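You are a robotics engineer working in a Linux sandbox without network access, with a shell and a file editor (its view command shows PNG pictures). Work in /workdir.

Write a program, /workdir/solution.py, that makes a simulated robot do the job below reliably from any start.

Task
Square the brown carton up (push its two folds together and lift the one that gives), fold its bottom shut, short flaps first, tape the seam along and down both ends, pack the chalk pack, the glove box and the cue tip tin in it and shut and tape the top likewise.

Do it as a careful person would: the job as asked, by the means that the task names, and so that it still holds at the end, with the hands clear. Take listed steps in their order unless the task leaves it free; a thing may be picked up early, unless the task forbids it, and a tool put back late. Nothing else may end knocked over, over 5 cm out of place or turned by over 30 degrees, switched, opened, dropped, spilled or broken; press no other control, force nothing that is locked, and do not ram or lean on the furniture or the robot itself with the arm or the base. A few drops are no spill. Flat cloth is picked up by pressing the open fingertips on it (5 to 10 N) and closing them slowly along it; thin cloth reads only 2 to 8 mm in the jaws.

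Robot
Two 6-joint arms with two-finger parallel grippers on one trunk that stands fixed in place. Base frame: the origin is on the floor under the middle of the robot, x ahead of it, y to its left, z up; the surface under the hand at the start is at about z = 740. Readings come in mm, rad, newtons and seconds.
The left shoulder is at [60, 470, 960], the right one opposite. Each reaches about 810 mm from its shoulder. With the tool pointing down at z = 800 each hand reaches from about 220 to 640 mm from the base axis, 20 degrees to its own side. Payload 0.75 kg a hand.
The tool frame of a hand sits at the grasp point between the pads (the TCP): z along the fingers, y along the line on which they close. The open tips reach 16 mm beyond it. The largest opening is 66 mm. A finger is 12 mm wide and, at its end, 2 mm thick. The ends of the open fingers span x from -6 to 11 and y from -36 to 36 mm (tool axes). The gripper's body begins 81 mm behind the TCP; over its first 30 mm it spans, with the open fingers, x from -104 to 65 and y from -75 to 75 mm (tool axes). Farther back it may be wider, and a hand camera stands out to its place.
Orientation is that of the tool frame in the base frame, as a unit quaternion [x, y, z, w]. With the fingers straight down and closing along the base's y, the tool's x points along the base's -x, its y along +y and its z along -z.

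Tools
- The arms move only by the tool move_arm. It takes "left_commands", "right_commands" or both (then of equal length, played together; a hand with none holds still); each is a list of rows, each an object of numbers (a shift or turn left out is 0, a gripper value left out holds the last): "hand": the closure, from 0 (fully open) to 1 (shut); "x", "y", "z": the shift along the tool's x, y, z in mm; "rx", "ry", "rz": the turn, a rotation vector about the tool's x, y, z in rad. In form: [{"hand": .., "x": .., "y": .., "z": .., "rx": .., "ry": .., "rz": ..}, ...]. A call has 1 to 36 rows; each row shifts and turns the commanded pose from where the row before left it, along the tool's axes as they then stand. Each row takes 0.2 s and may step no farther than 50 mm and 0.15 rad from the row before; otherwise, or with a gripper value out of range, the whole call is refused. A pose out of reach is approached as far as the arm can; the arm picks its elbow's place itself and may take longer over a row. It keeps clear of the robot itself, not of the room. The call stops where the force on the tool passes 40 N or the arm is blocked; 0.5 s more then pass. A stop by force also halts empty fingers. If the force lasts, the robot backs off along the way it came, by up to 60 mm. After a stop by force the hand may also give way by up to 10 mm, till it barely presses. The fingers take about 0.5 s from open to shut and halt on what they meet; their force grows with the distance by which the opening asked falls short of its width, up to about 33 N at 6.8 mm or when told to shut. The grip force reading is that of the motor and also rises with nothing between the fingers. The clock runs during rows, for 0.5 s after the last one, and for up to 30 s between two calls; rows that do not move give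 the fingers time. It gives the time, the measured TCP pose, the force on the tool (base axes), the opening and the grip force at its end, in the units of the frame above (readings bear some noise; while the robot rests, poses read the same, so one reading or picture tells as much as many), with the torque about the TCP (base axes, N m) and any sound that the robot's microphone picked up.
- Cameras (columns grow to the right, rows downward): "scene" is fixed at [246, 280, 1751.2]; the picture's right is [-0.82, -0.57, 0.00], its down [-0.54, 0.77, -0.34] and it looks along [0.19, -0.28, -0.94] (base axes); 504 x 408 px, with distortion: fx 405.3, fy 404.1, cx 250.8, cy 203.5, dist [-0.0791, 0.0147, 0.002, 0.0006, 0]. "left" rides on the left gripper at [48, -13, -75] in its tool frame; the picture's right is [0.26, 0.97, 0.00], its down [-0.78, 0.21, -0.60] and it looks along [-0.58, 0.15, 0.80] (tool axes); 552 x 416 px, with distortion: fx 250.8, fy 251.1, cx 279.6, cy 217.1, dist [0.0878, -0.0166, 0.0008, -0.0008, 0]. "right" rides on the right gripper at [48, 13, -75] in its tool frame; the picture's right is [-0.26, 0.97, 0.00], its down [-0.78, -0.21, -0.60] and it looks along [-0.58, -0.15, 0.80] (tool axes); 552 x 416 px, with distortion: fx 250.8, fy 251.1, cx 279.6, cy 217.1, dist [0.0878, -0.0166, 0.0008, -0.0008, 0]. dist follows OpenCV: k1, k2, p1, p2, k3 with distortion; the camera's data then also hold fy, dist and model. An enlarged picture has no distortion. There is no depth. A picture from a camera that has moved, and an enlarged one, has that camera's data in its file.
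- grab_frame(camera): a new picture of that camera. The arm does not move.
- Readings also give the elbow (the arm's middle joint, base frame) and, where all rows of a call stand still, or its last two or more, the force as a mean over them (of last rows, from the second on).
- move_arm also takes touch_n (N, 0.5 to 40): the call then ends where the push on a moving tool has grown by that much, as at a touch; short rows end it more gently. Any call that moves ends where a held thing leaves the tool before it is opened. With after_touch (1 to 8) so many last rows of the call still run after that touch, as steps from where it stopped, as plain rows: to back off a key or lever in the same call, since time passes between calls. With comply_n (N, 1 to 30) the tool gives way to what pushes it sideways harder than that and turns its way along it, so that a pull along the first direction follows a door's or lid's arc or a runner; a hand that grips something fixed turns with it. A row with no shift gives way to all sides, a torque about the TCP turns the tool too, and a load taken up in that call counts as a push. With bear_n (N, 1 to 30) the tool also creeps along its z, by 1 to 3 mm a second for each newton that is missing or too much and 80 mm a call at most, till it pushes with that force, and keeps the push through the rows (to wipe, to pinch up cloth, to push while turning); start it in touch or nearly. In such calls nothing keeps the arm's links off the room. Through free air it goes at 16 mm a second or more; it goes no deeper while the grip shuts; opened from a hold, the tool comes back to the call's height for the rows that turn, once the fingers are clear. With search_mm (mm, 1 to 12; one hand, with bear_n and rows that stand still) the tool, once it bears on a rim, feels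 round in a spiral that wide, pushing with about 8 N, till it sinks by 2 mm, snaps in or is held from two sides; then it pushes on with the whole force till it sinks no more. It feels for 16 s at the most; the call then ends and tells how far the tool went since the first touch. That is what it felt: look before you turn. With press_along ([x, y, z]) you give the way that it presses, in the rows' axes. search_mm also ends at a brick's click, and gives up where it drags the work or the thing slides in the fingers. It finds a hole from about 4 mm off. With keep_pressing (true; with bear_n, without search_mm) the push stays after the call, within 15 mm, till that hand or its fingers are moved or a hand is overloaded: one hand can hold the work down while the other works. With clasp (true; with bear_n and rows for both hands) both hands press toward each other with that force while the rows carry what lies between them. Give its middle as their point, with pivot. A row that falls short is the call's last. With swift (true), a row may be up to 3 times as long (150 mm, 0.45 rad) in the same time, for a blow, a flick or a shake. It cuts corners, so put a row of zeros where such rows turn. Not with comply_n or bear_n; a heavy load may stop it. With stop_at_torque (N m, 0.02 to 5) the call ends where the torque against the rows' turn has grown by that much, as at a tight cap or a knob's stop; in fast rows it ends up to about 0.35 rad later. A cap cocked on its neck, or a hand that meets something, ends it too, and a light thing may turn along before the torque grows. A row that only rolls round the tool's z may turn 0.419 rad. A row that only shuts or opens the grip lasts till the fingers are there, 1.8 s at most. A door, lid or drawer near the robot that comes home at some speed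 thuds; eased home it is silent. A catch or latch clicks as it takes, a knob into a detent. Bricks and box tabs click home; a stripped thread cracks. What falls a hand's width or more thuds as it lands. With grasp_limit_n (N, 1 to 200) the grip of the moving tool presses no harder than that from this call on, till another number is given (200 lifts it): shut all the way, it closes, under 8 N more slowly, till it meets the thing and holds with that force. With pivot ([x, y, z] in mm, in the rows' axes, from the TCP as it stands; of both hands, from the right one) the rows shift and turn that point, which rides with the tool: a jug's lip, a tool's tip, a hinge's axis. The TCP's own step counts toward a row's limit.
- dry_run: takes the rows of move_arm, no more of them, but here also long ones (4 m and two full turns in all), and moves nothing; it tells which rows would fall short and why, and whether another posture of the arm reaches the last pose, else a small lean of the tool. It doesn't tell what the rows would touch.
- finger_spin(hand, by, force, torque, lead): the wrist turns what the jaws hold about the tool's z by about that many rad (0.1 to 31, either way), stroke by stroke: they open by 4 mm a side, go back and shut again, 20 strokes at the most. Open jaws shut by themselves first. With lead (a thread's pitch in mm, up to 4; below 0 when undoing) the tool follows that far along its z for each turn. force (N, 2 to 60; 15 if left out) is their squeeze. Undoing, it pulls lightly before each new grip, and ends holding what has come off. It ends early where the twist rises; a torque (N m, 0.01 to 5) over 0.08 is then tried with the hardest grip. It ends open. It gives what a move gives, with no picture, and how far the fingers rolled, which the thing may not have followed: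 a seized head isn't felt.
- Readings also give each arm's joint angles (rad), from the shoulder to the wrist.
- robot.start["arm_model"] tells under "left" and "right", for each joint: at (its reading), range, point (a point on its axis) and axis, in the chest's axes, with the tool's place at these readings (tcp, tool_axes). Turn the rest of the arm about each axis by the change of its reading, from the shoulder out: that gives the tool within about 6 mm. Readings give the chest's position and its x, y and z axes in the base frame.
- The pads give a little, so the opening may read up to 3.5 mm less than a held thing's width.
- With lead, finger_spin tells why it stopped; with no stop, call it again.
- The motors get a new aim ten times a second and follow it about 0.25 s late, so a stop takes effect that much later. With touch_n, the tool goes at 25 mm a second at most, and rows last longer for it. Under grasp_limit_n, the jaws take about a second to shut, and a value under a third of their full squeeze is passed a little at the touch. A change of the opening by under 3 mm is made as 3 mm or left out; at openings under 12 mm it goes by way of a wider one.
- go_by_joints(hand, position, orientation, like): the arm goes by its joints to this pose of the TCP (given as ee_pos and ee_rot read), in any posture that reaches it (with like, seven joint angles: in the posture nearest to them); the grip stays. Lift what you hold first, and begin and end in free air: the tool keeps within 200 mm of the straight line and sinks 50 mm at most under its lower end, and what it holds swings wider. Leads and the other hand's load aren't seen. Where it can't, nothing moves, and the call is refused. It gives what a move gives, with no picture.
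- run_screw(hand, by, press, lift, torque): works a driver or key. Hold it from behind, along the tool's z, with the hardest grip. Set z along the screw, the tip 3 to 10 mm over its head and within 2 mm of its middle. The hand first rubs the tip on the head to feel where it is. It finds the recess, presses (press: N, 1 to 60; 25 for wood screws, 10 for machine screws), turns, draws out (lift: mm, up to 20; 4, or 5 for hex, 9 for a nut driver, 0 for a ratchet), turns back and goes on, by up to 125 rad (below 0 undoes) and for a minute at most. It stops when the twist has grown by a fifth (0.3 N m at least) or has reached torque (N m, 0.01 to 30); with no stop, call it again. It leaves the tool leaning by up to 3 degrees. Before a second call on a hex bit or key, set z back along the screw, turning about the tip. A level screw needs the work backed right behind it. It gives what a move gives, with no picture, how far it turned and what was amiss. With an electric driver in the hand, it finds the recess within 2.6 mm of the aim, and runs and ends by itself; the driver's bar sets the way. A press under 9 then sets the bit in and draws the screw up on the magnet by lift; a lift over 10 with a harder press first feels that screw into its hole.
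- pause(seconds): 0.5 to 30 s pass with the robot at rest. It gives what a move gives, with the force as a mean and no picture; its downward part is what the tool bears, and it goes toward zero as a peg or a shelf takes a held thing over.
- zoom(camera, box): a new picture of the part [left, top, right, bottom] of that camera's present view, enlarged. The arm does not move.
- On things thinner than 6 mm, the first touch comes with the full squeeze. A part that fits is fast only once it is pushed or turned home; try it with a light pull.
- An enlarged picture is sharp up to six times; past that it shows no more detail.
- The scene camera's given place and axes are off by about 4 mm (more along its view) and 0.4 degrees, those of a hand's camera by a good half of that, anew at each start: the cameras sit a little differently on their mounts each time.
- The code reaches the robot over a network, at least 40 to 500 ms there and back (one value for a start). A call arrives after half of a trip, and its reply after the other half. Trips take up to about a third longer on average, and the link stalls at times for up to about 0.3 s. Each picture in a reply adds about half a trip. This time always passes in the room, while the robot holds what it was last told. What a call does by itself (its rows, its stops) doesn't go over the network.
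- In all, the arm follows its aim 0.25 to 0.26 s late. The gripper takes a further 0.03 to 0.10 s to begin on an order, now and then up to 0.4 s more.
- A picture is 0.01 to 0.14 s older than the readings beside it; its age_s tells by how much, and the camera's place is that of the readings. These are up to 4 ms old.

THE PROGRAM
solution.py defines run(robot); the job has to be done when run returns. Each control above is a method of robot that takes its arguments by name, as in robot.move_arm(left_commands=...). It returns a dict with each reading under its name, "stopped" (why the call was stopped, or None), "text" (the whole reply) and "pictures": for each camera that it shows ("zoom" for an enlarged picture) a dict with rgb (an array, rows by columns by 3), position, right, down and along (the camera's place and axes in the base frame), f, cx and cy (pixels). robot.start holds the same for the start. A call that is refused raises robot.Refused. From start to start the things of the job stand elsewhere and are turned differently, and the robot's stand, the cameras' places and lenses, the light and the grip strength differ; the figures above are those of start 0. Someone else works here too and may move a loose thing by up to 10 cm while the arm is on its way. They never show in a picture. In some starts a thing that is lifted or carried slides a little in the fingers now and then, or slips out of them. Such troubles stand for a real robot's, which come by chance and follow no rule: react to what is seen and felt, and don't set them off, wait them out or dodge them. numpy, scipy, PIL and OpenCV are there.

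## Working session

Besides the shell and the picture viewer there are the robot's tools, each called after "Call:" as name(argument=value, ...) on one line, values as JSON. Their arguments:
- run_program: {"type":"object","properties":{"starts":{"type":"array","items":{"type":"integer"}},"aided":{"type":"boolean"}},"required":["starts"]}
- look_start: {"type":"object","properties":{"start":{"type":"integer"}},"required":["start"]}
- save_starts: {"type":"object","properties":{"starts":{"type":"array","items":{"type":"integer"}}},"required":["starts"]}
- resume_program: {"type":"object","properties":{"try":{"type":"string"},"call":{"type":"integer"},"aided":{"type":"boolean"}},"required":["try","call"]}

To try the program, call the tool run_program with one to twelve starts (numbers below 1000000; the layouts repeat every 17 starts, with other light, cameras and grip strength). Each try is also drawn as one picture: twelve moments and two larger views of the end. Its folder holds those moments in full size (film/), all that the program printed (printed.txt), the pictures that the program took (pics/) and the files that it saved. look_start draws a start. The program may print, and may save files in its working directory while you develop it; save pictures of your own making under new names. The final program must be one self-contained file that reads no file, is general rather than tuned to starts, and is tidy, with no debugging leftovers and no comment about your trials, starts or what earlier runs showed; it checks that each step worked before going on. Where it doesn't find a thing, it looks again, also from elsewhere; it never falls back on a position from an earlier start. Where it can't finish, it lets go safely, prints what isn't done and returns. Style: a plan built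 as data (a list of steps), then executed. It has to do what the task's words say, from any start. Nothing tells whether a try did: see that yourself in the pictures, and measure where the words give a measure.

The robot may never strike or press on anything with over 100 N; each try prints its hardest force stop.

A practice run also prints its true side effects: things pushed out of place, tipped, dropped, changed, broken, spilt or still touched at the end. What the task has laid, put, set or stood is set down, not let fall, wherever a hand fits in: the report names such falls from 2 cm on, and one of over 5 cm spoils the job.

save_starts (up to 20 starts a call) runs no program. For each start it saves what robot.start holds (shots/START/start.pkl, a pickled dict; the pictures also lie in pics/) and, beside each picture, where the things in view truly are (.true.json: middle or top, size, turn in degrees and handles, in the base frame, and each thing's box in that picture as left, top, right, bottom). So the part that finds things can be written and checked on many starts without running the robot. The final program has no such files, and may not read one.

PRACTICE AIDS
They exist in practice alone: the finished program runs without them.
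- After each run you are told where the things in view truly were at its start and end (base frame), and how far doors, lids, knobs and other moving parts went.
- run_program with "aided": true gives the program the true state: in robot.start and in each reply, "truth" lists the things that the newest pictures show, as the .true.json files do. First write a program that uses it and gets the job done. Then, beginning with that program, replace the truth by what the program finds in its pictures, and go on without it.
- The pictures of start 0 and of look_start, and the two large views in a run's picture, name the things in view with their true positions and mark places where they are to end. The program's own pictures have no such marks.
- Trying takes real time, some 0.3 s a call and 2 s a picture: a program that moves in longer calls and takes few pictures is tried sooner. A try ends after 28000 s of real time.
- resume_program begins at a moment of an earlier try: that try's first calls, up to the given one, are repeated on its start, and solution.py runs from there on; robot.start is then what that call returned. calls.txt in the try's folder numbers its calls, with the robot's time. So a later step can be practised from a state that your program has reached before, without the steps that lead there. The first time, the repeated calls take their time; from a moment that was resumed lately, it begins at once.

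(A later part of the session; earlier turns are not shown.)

View /tmp/m_ends.png

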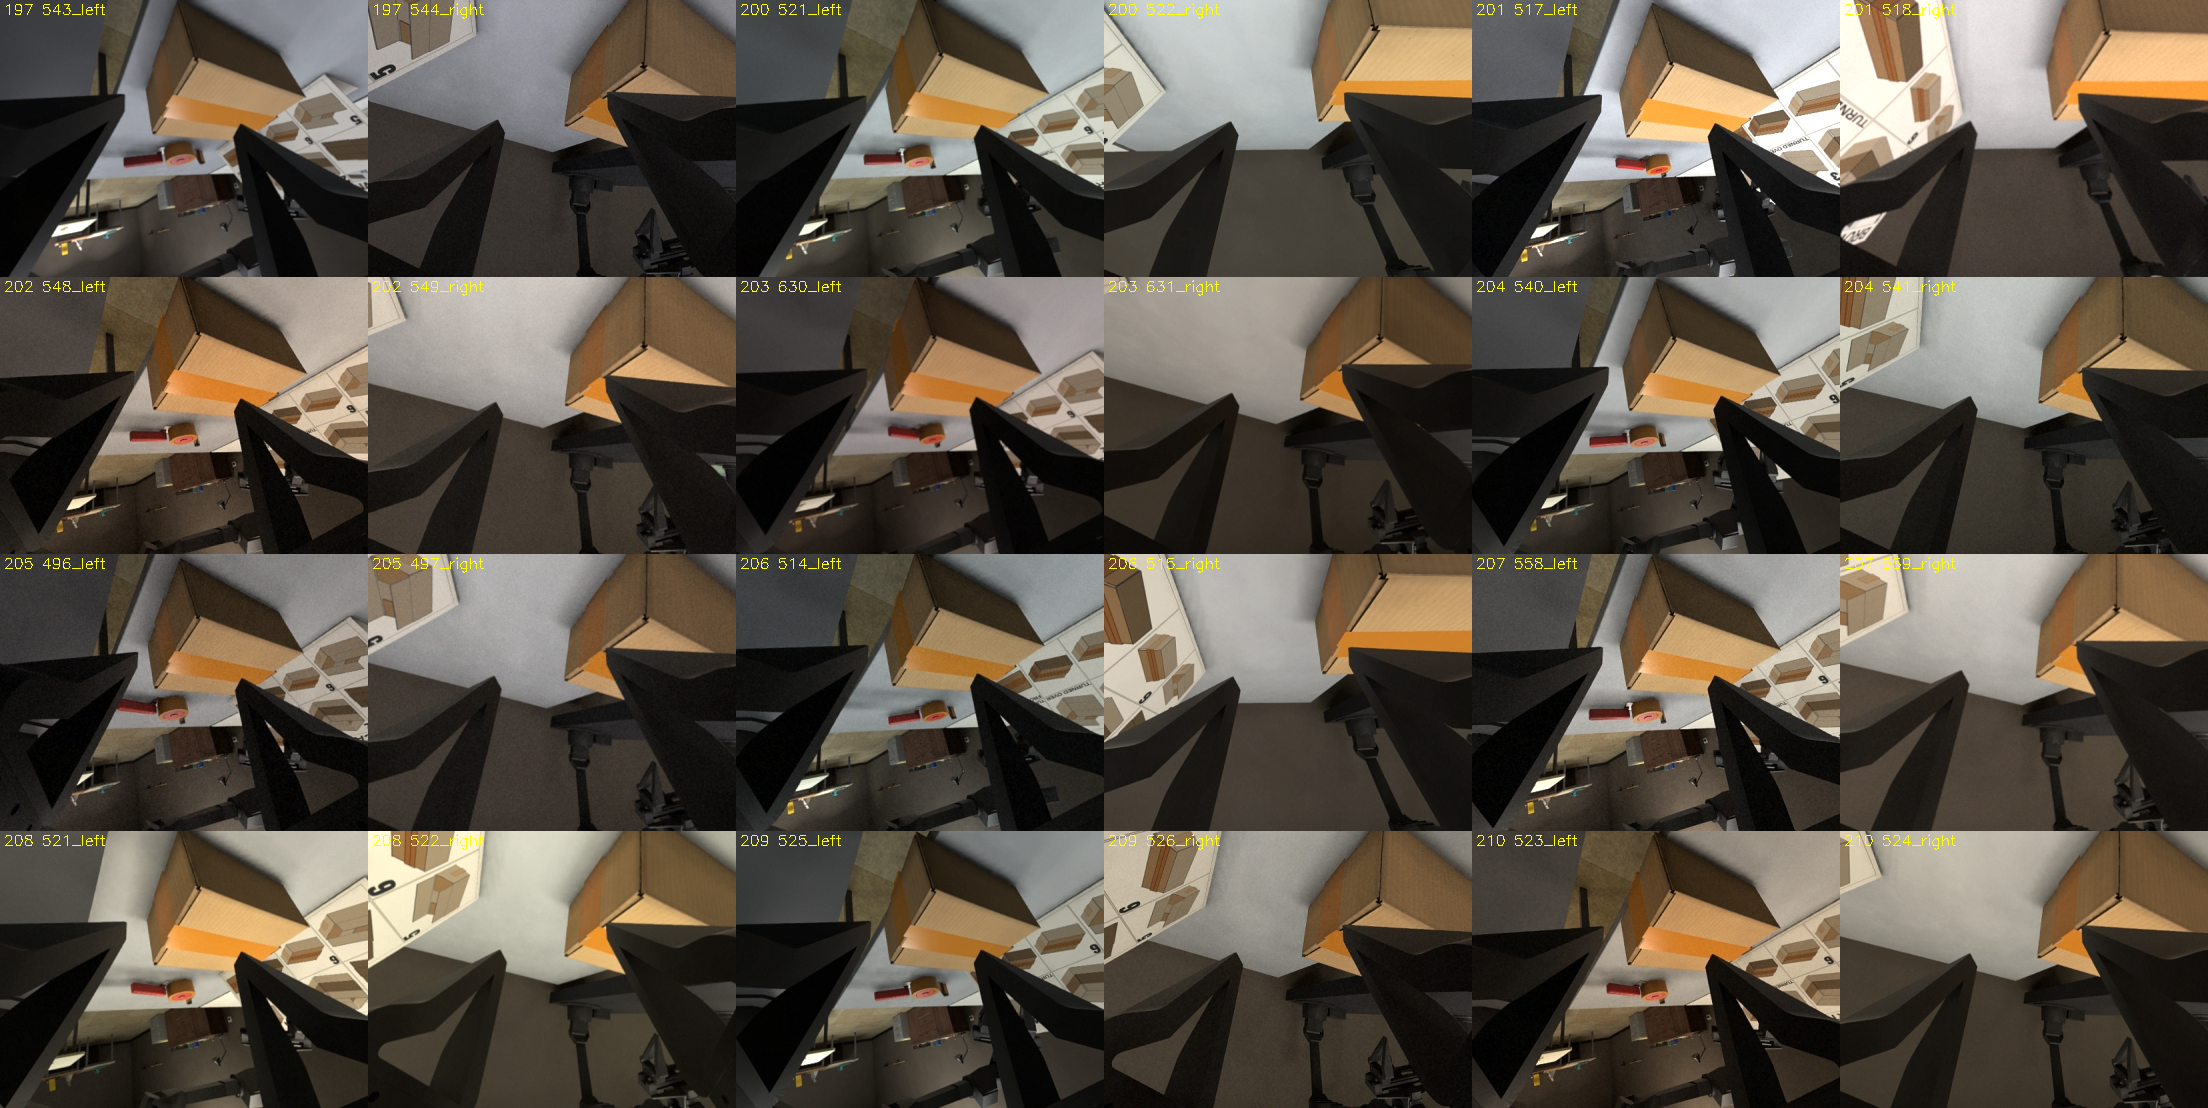

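View /tmp/m_packed.png

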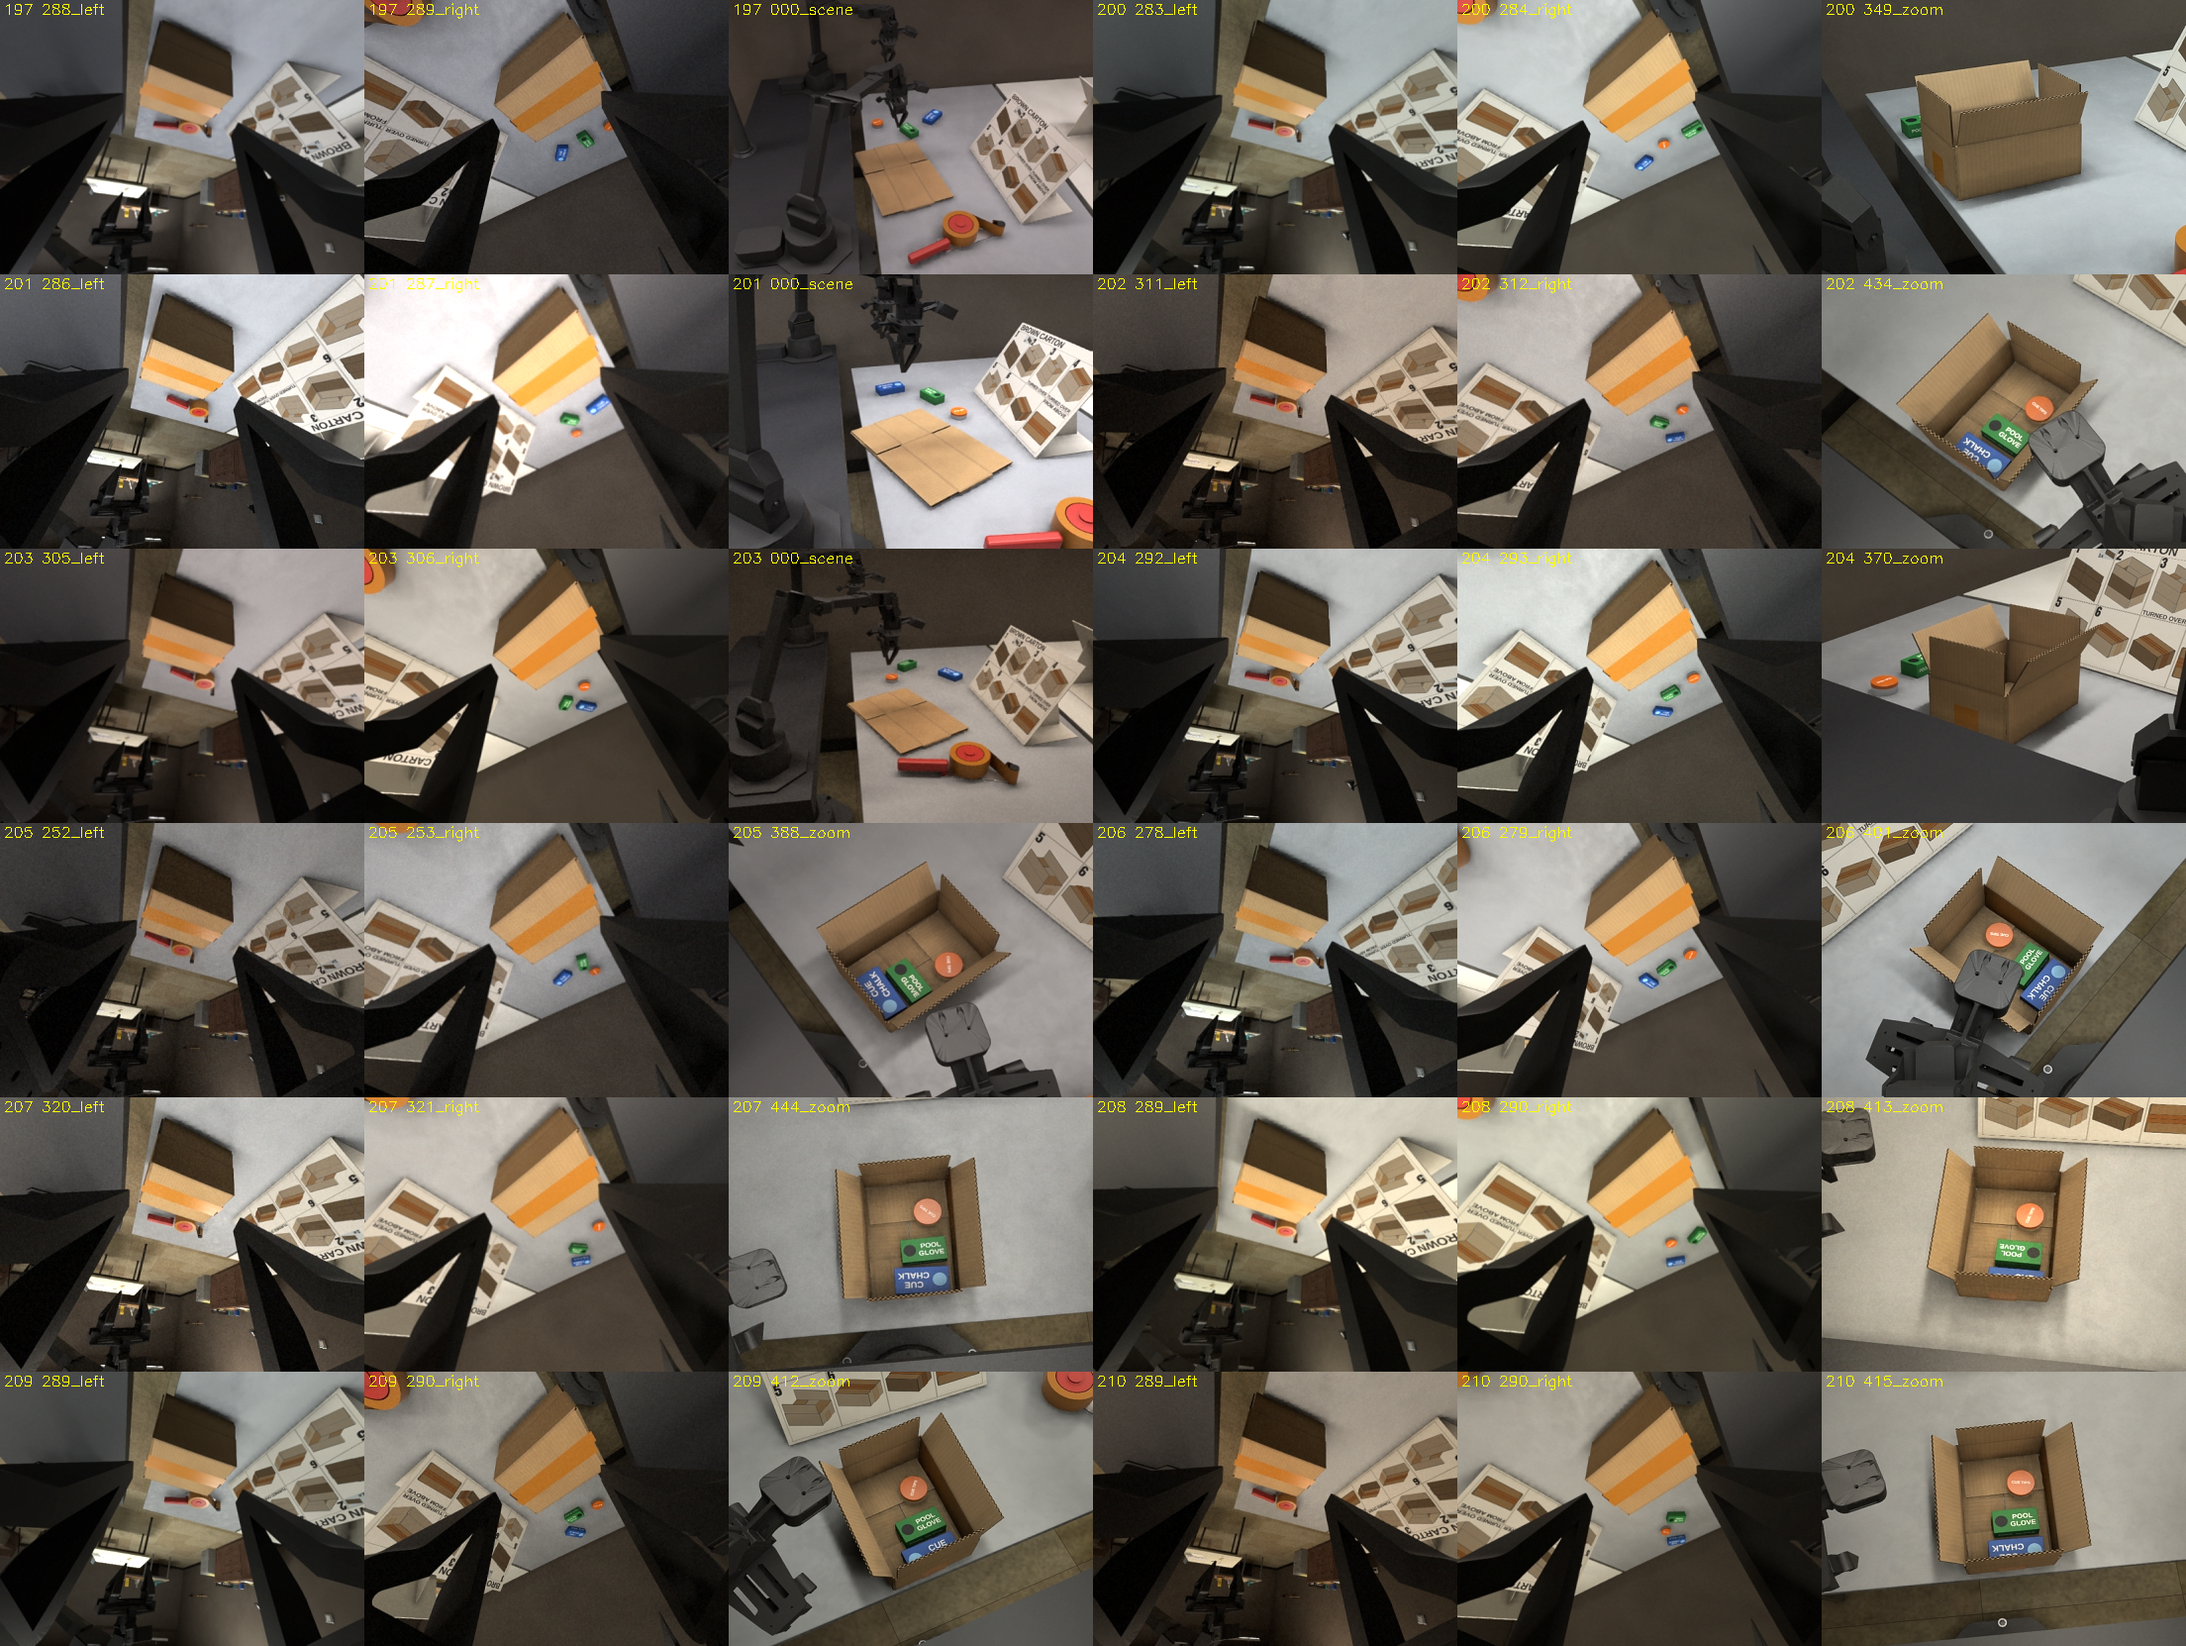

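View /tmp/m_inside.png

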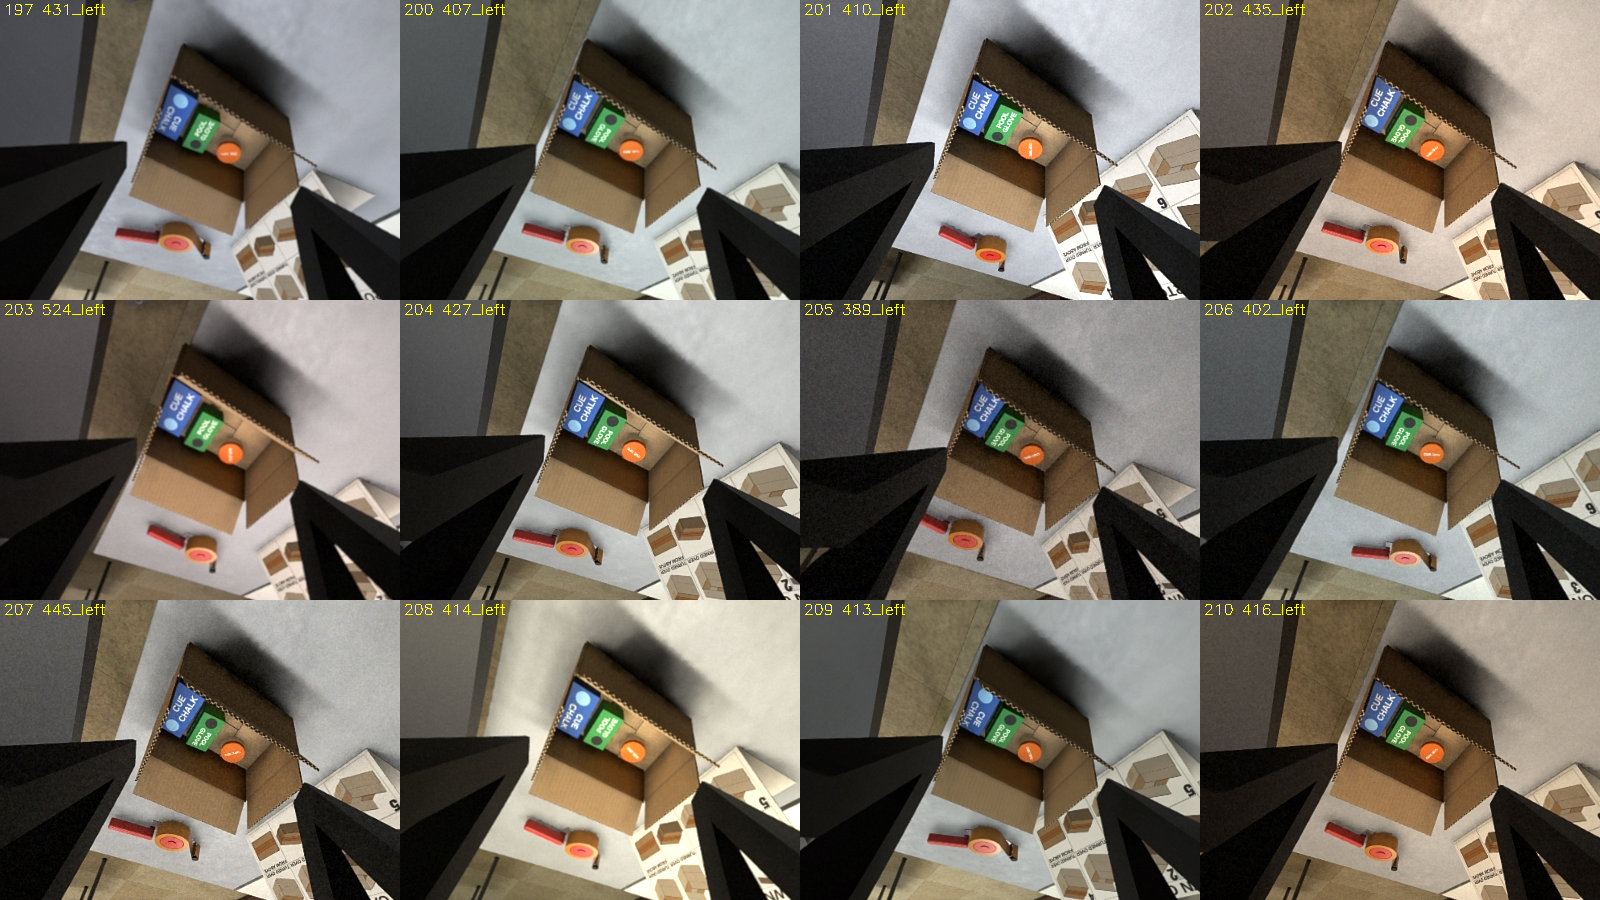

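```bash
cd /workdir && python3 -m py_compile solution.py && echo compiles && wc -l solution.py && grep -nE "open\(|pickle|truth|imwrite|imread|np\.save|np\.load|\.json" solution.py | head; grep -nE "^(import|from) " solution.py; grep -niE "#.*(start [0-9]|try [0-9]|trial|run [0-9]|debug)" solution.py | head
```

```text
compiles
2272 solution.py
1432:def pop_open(job, height):
1468:    if not any(pop_open(job, height) for height in (8, 10, 6.5, 9)):
5:from collections import namedtuple
6:from contextlib import suppress
7:from dataclasses import dataclass, field, replace
8:from functools import lru_cache
9:from itertools import dropwhile, product
11:import cv2
12:import numpy as np
13:from scipy.spatial.transform import Rotation
```

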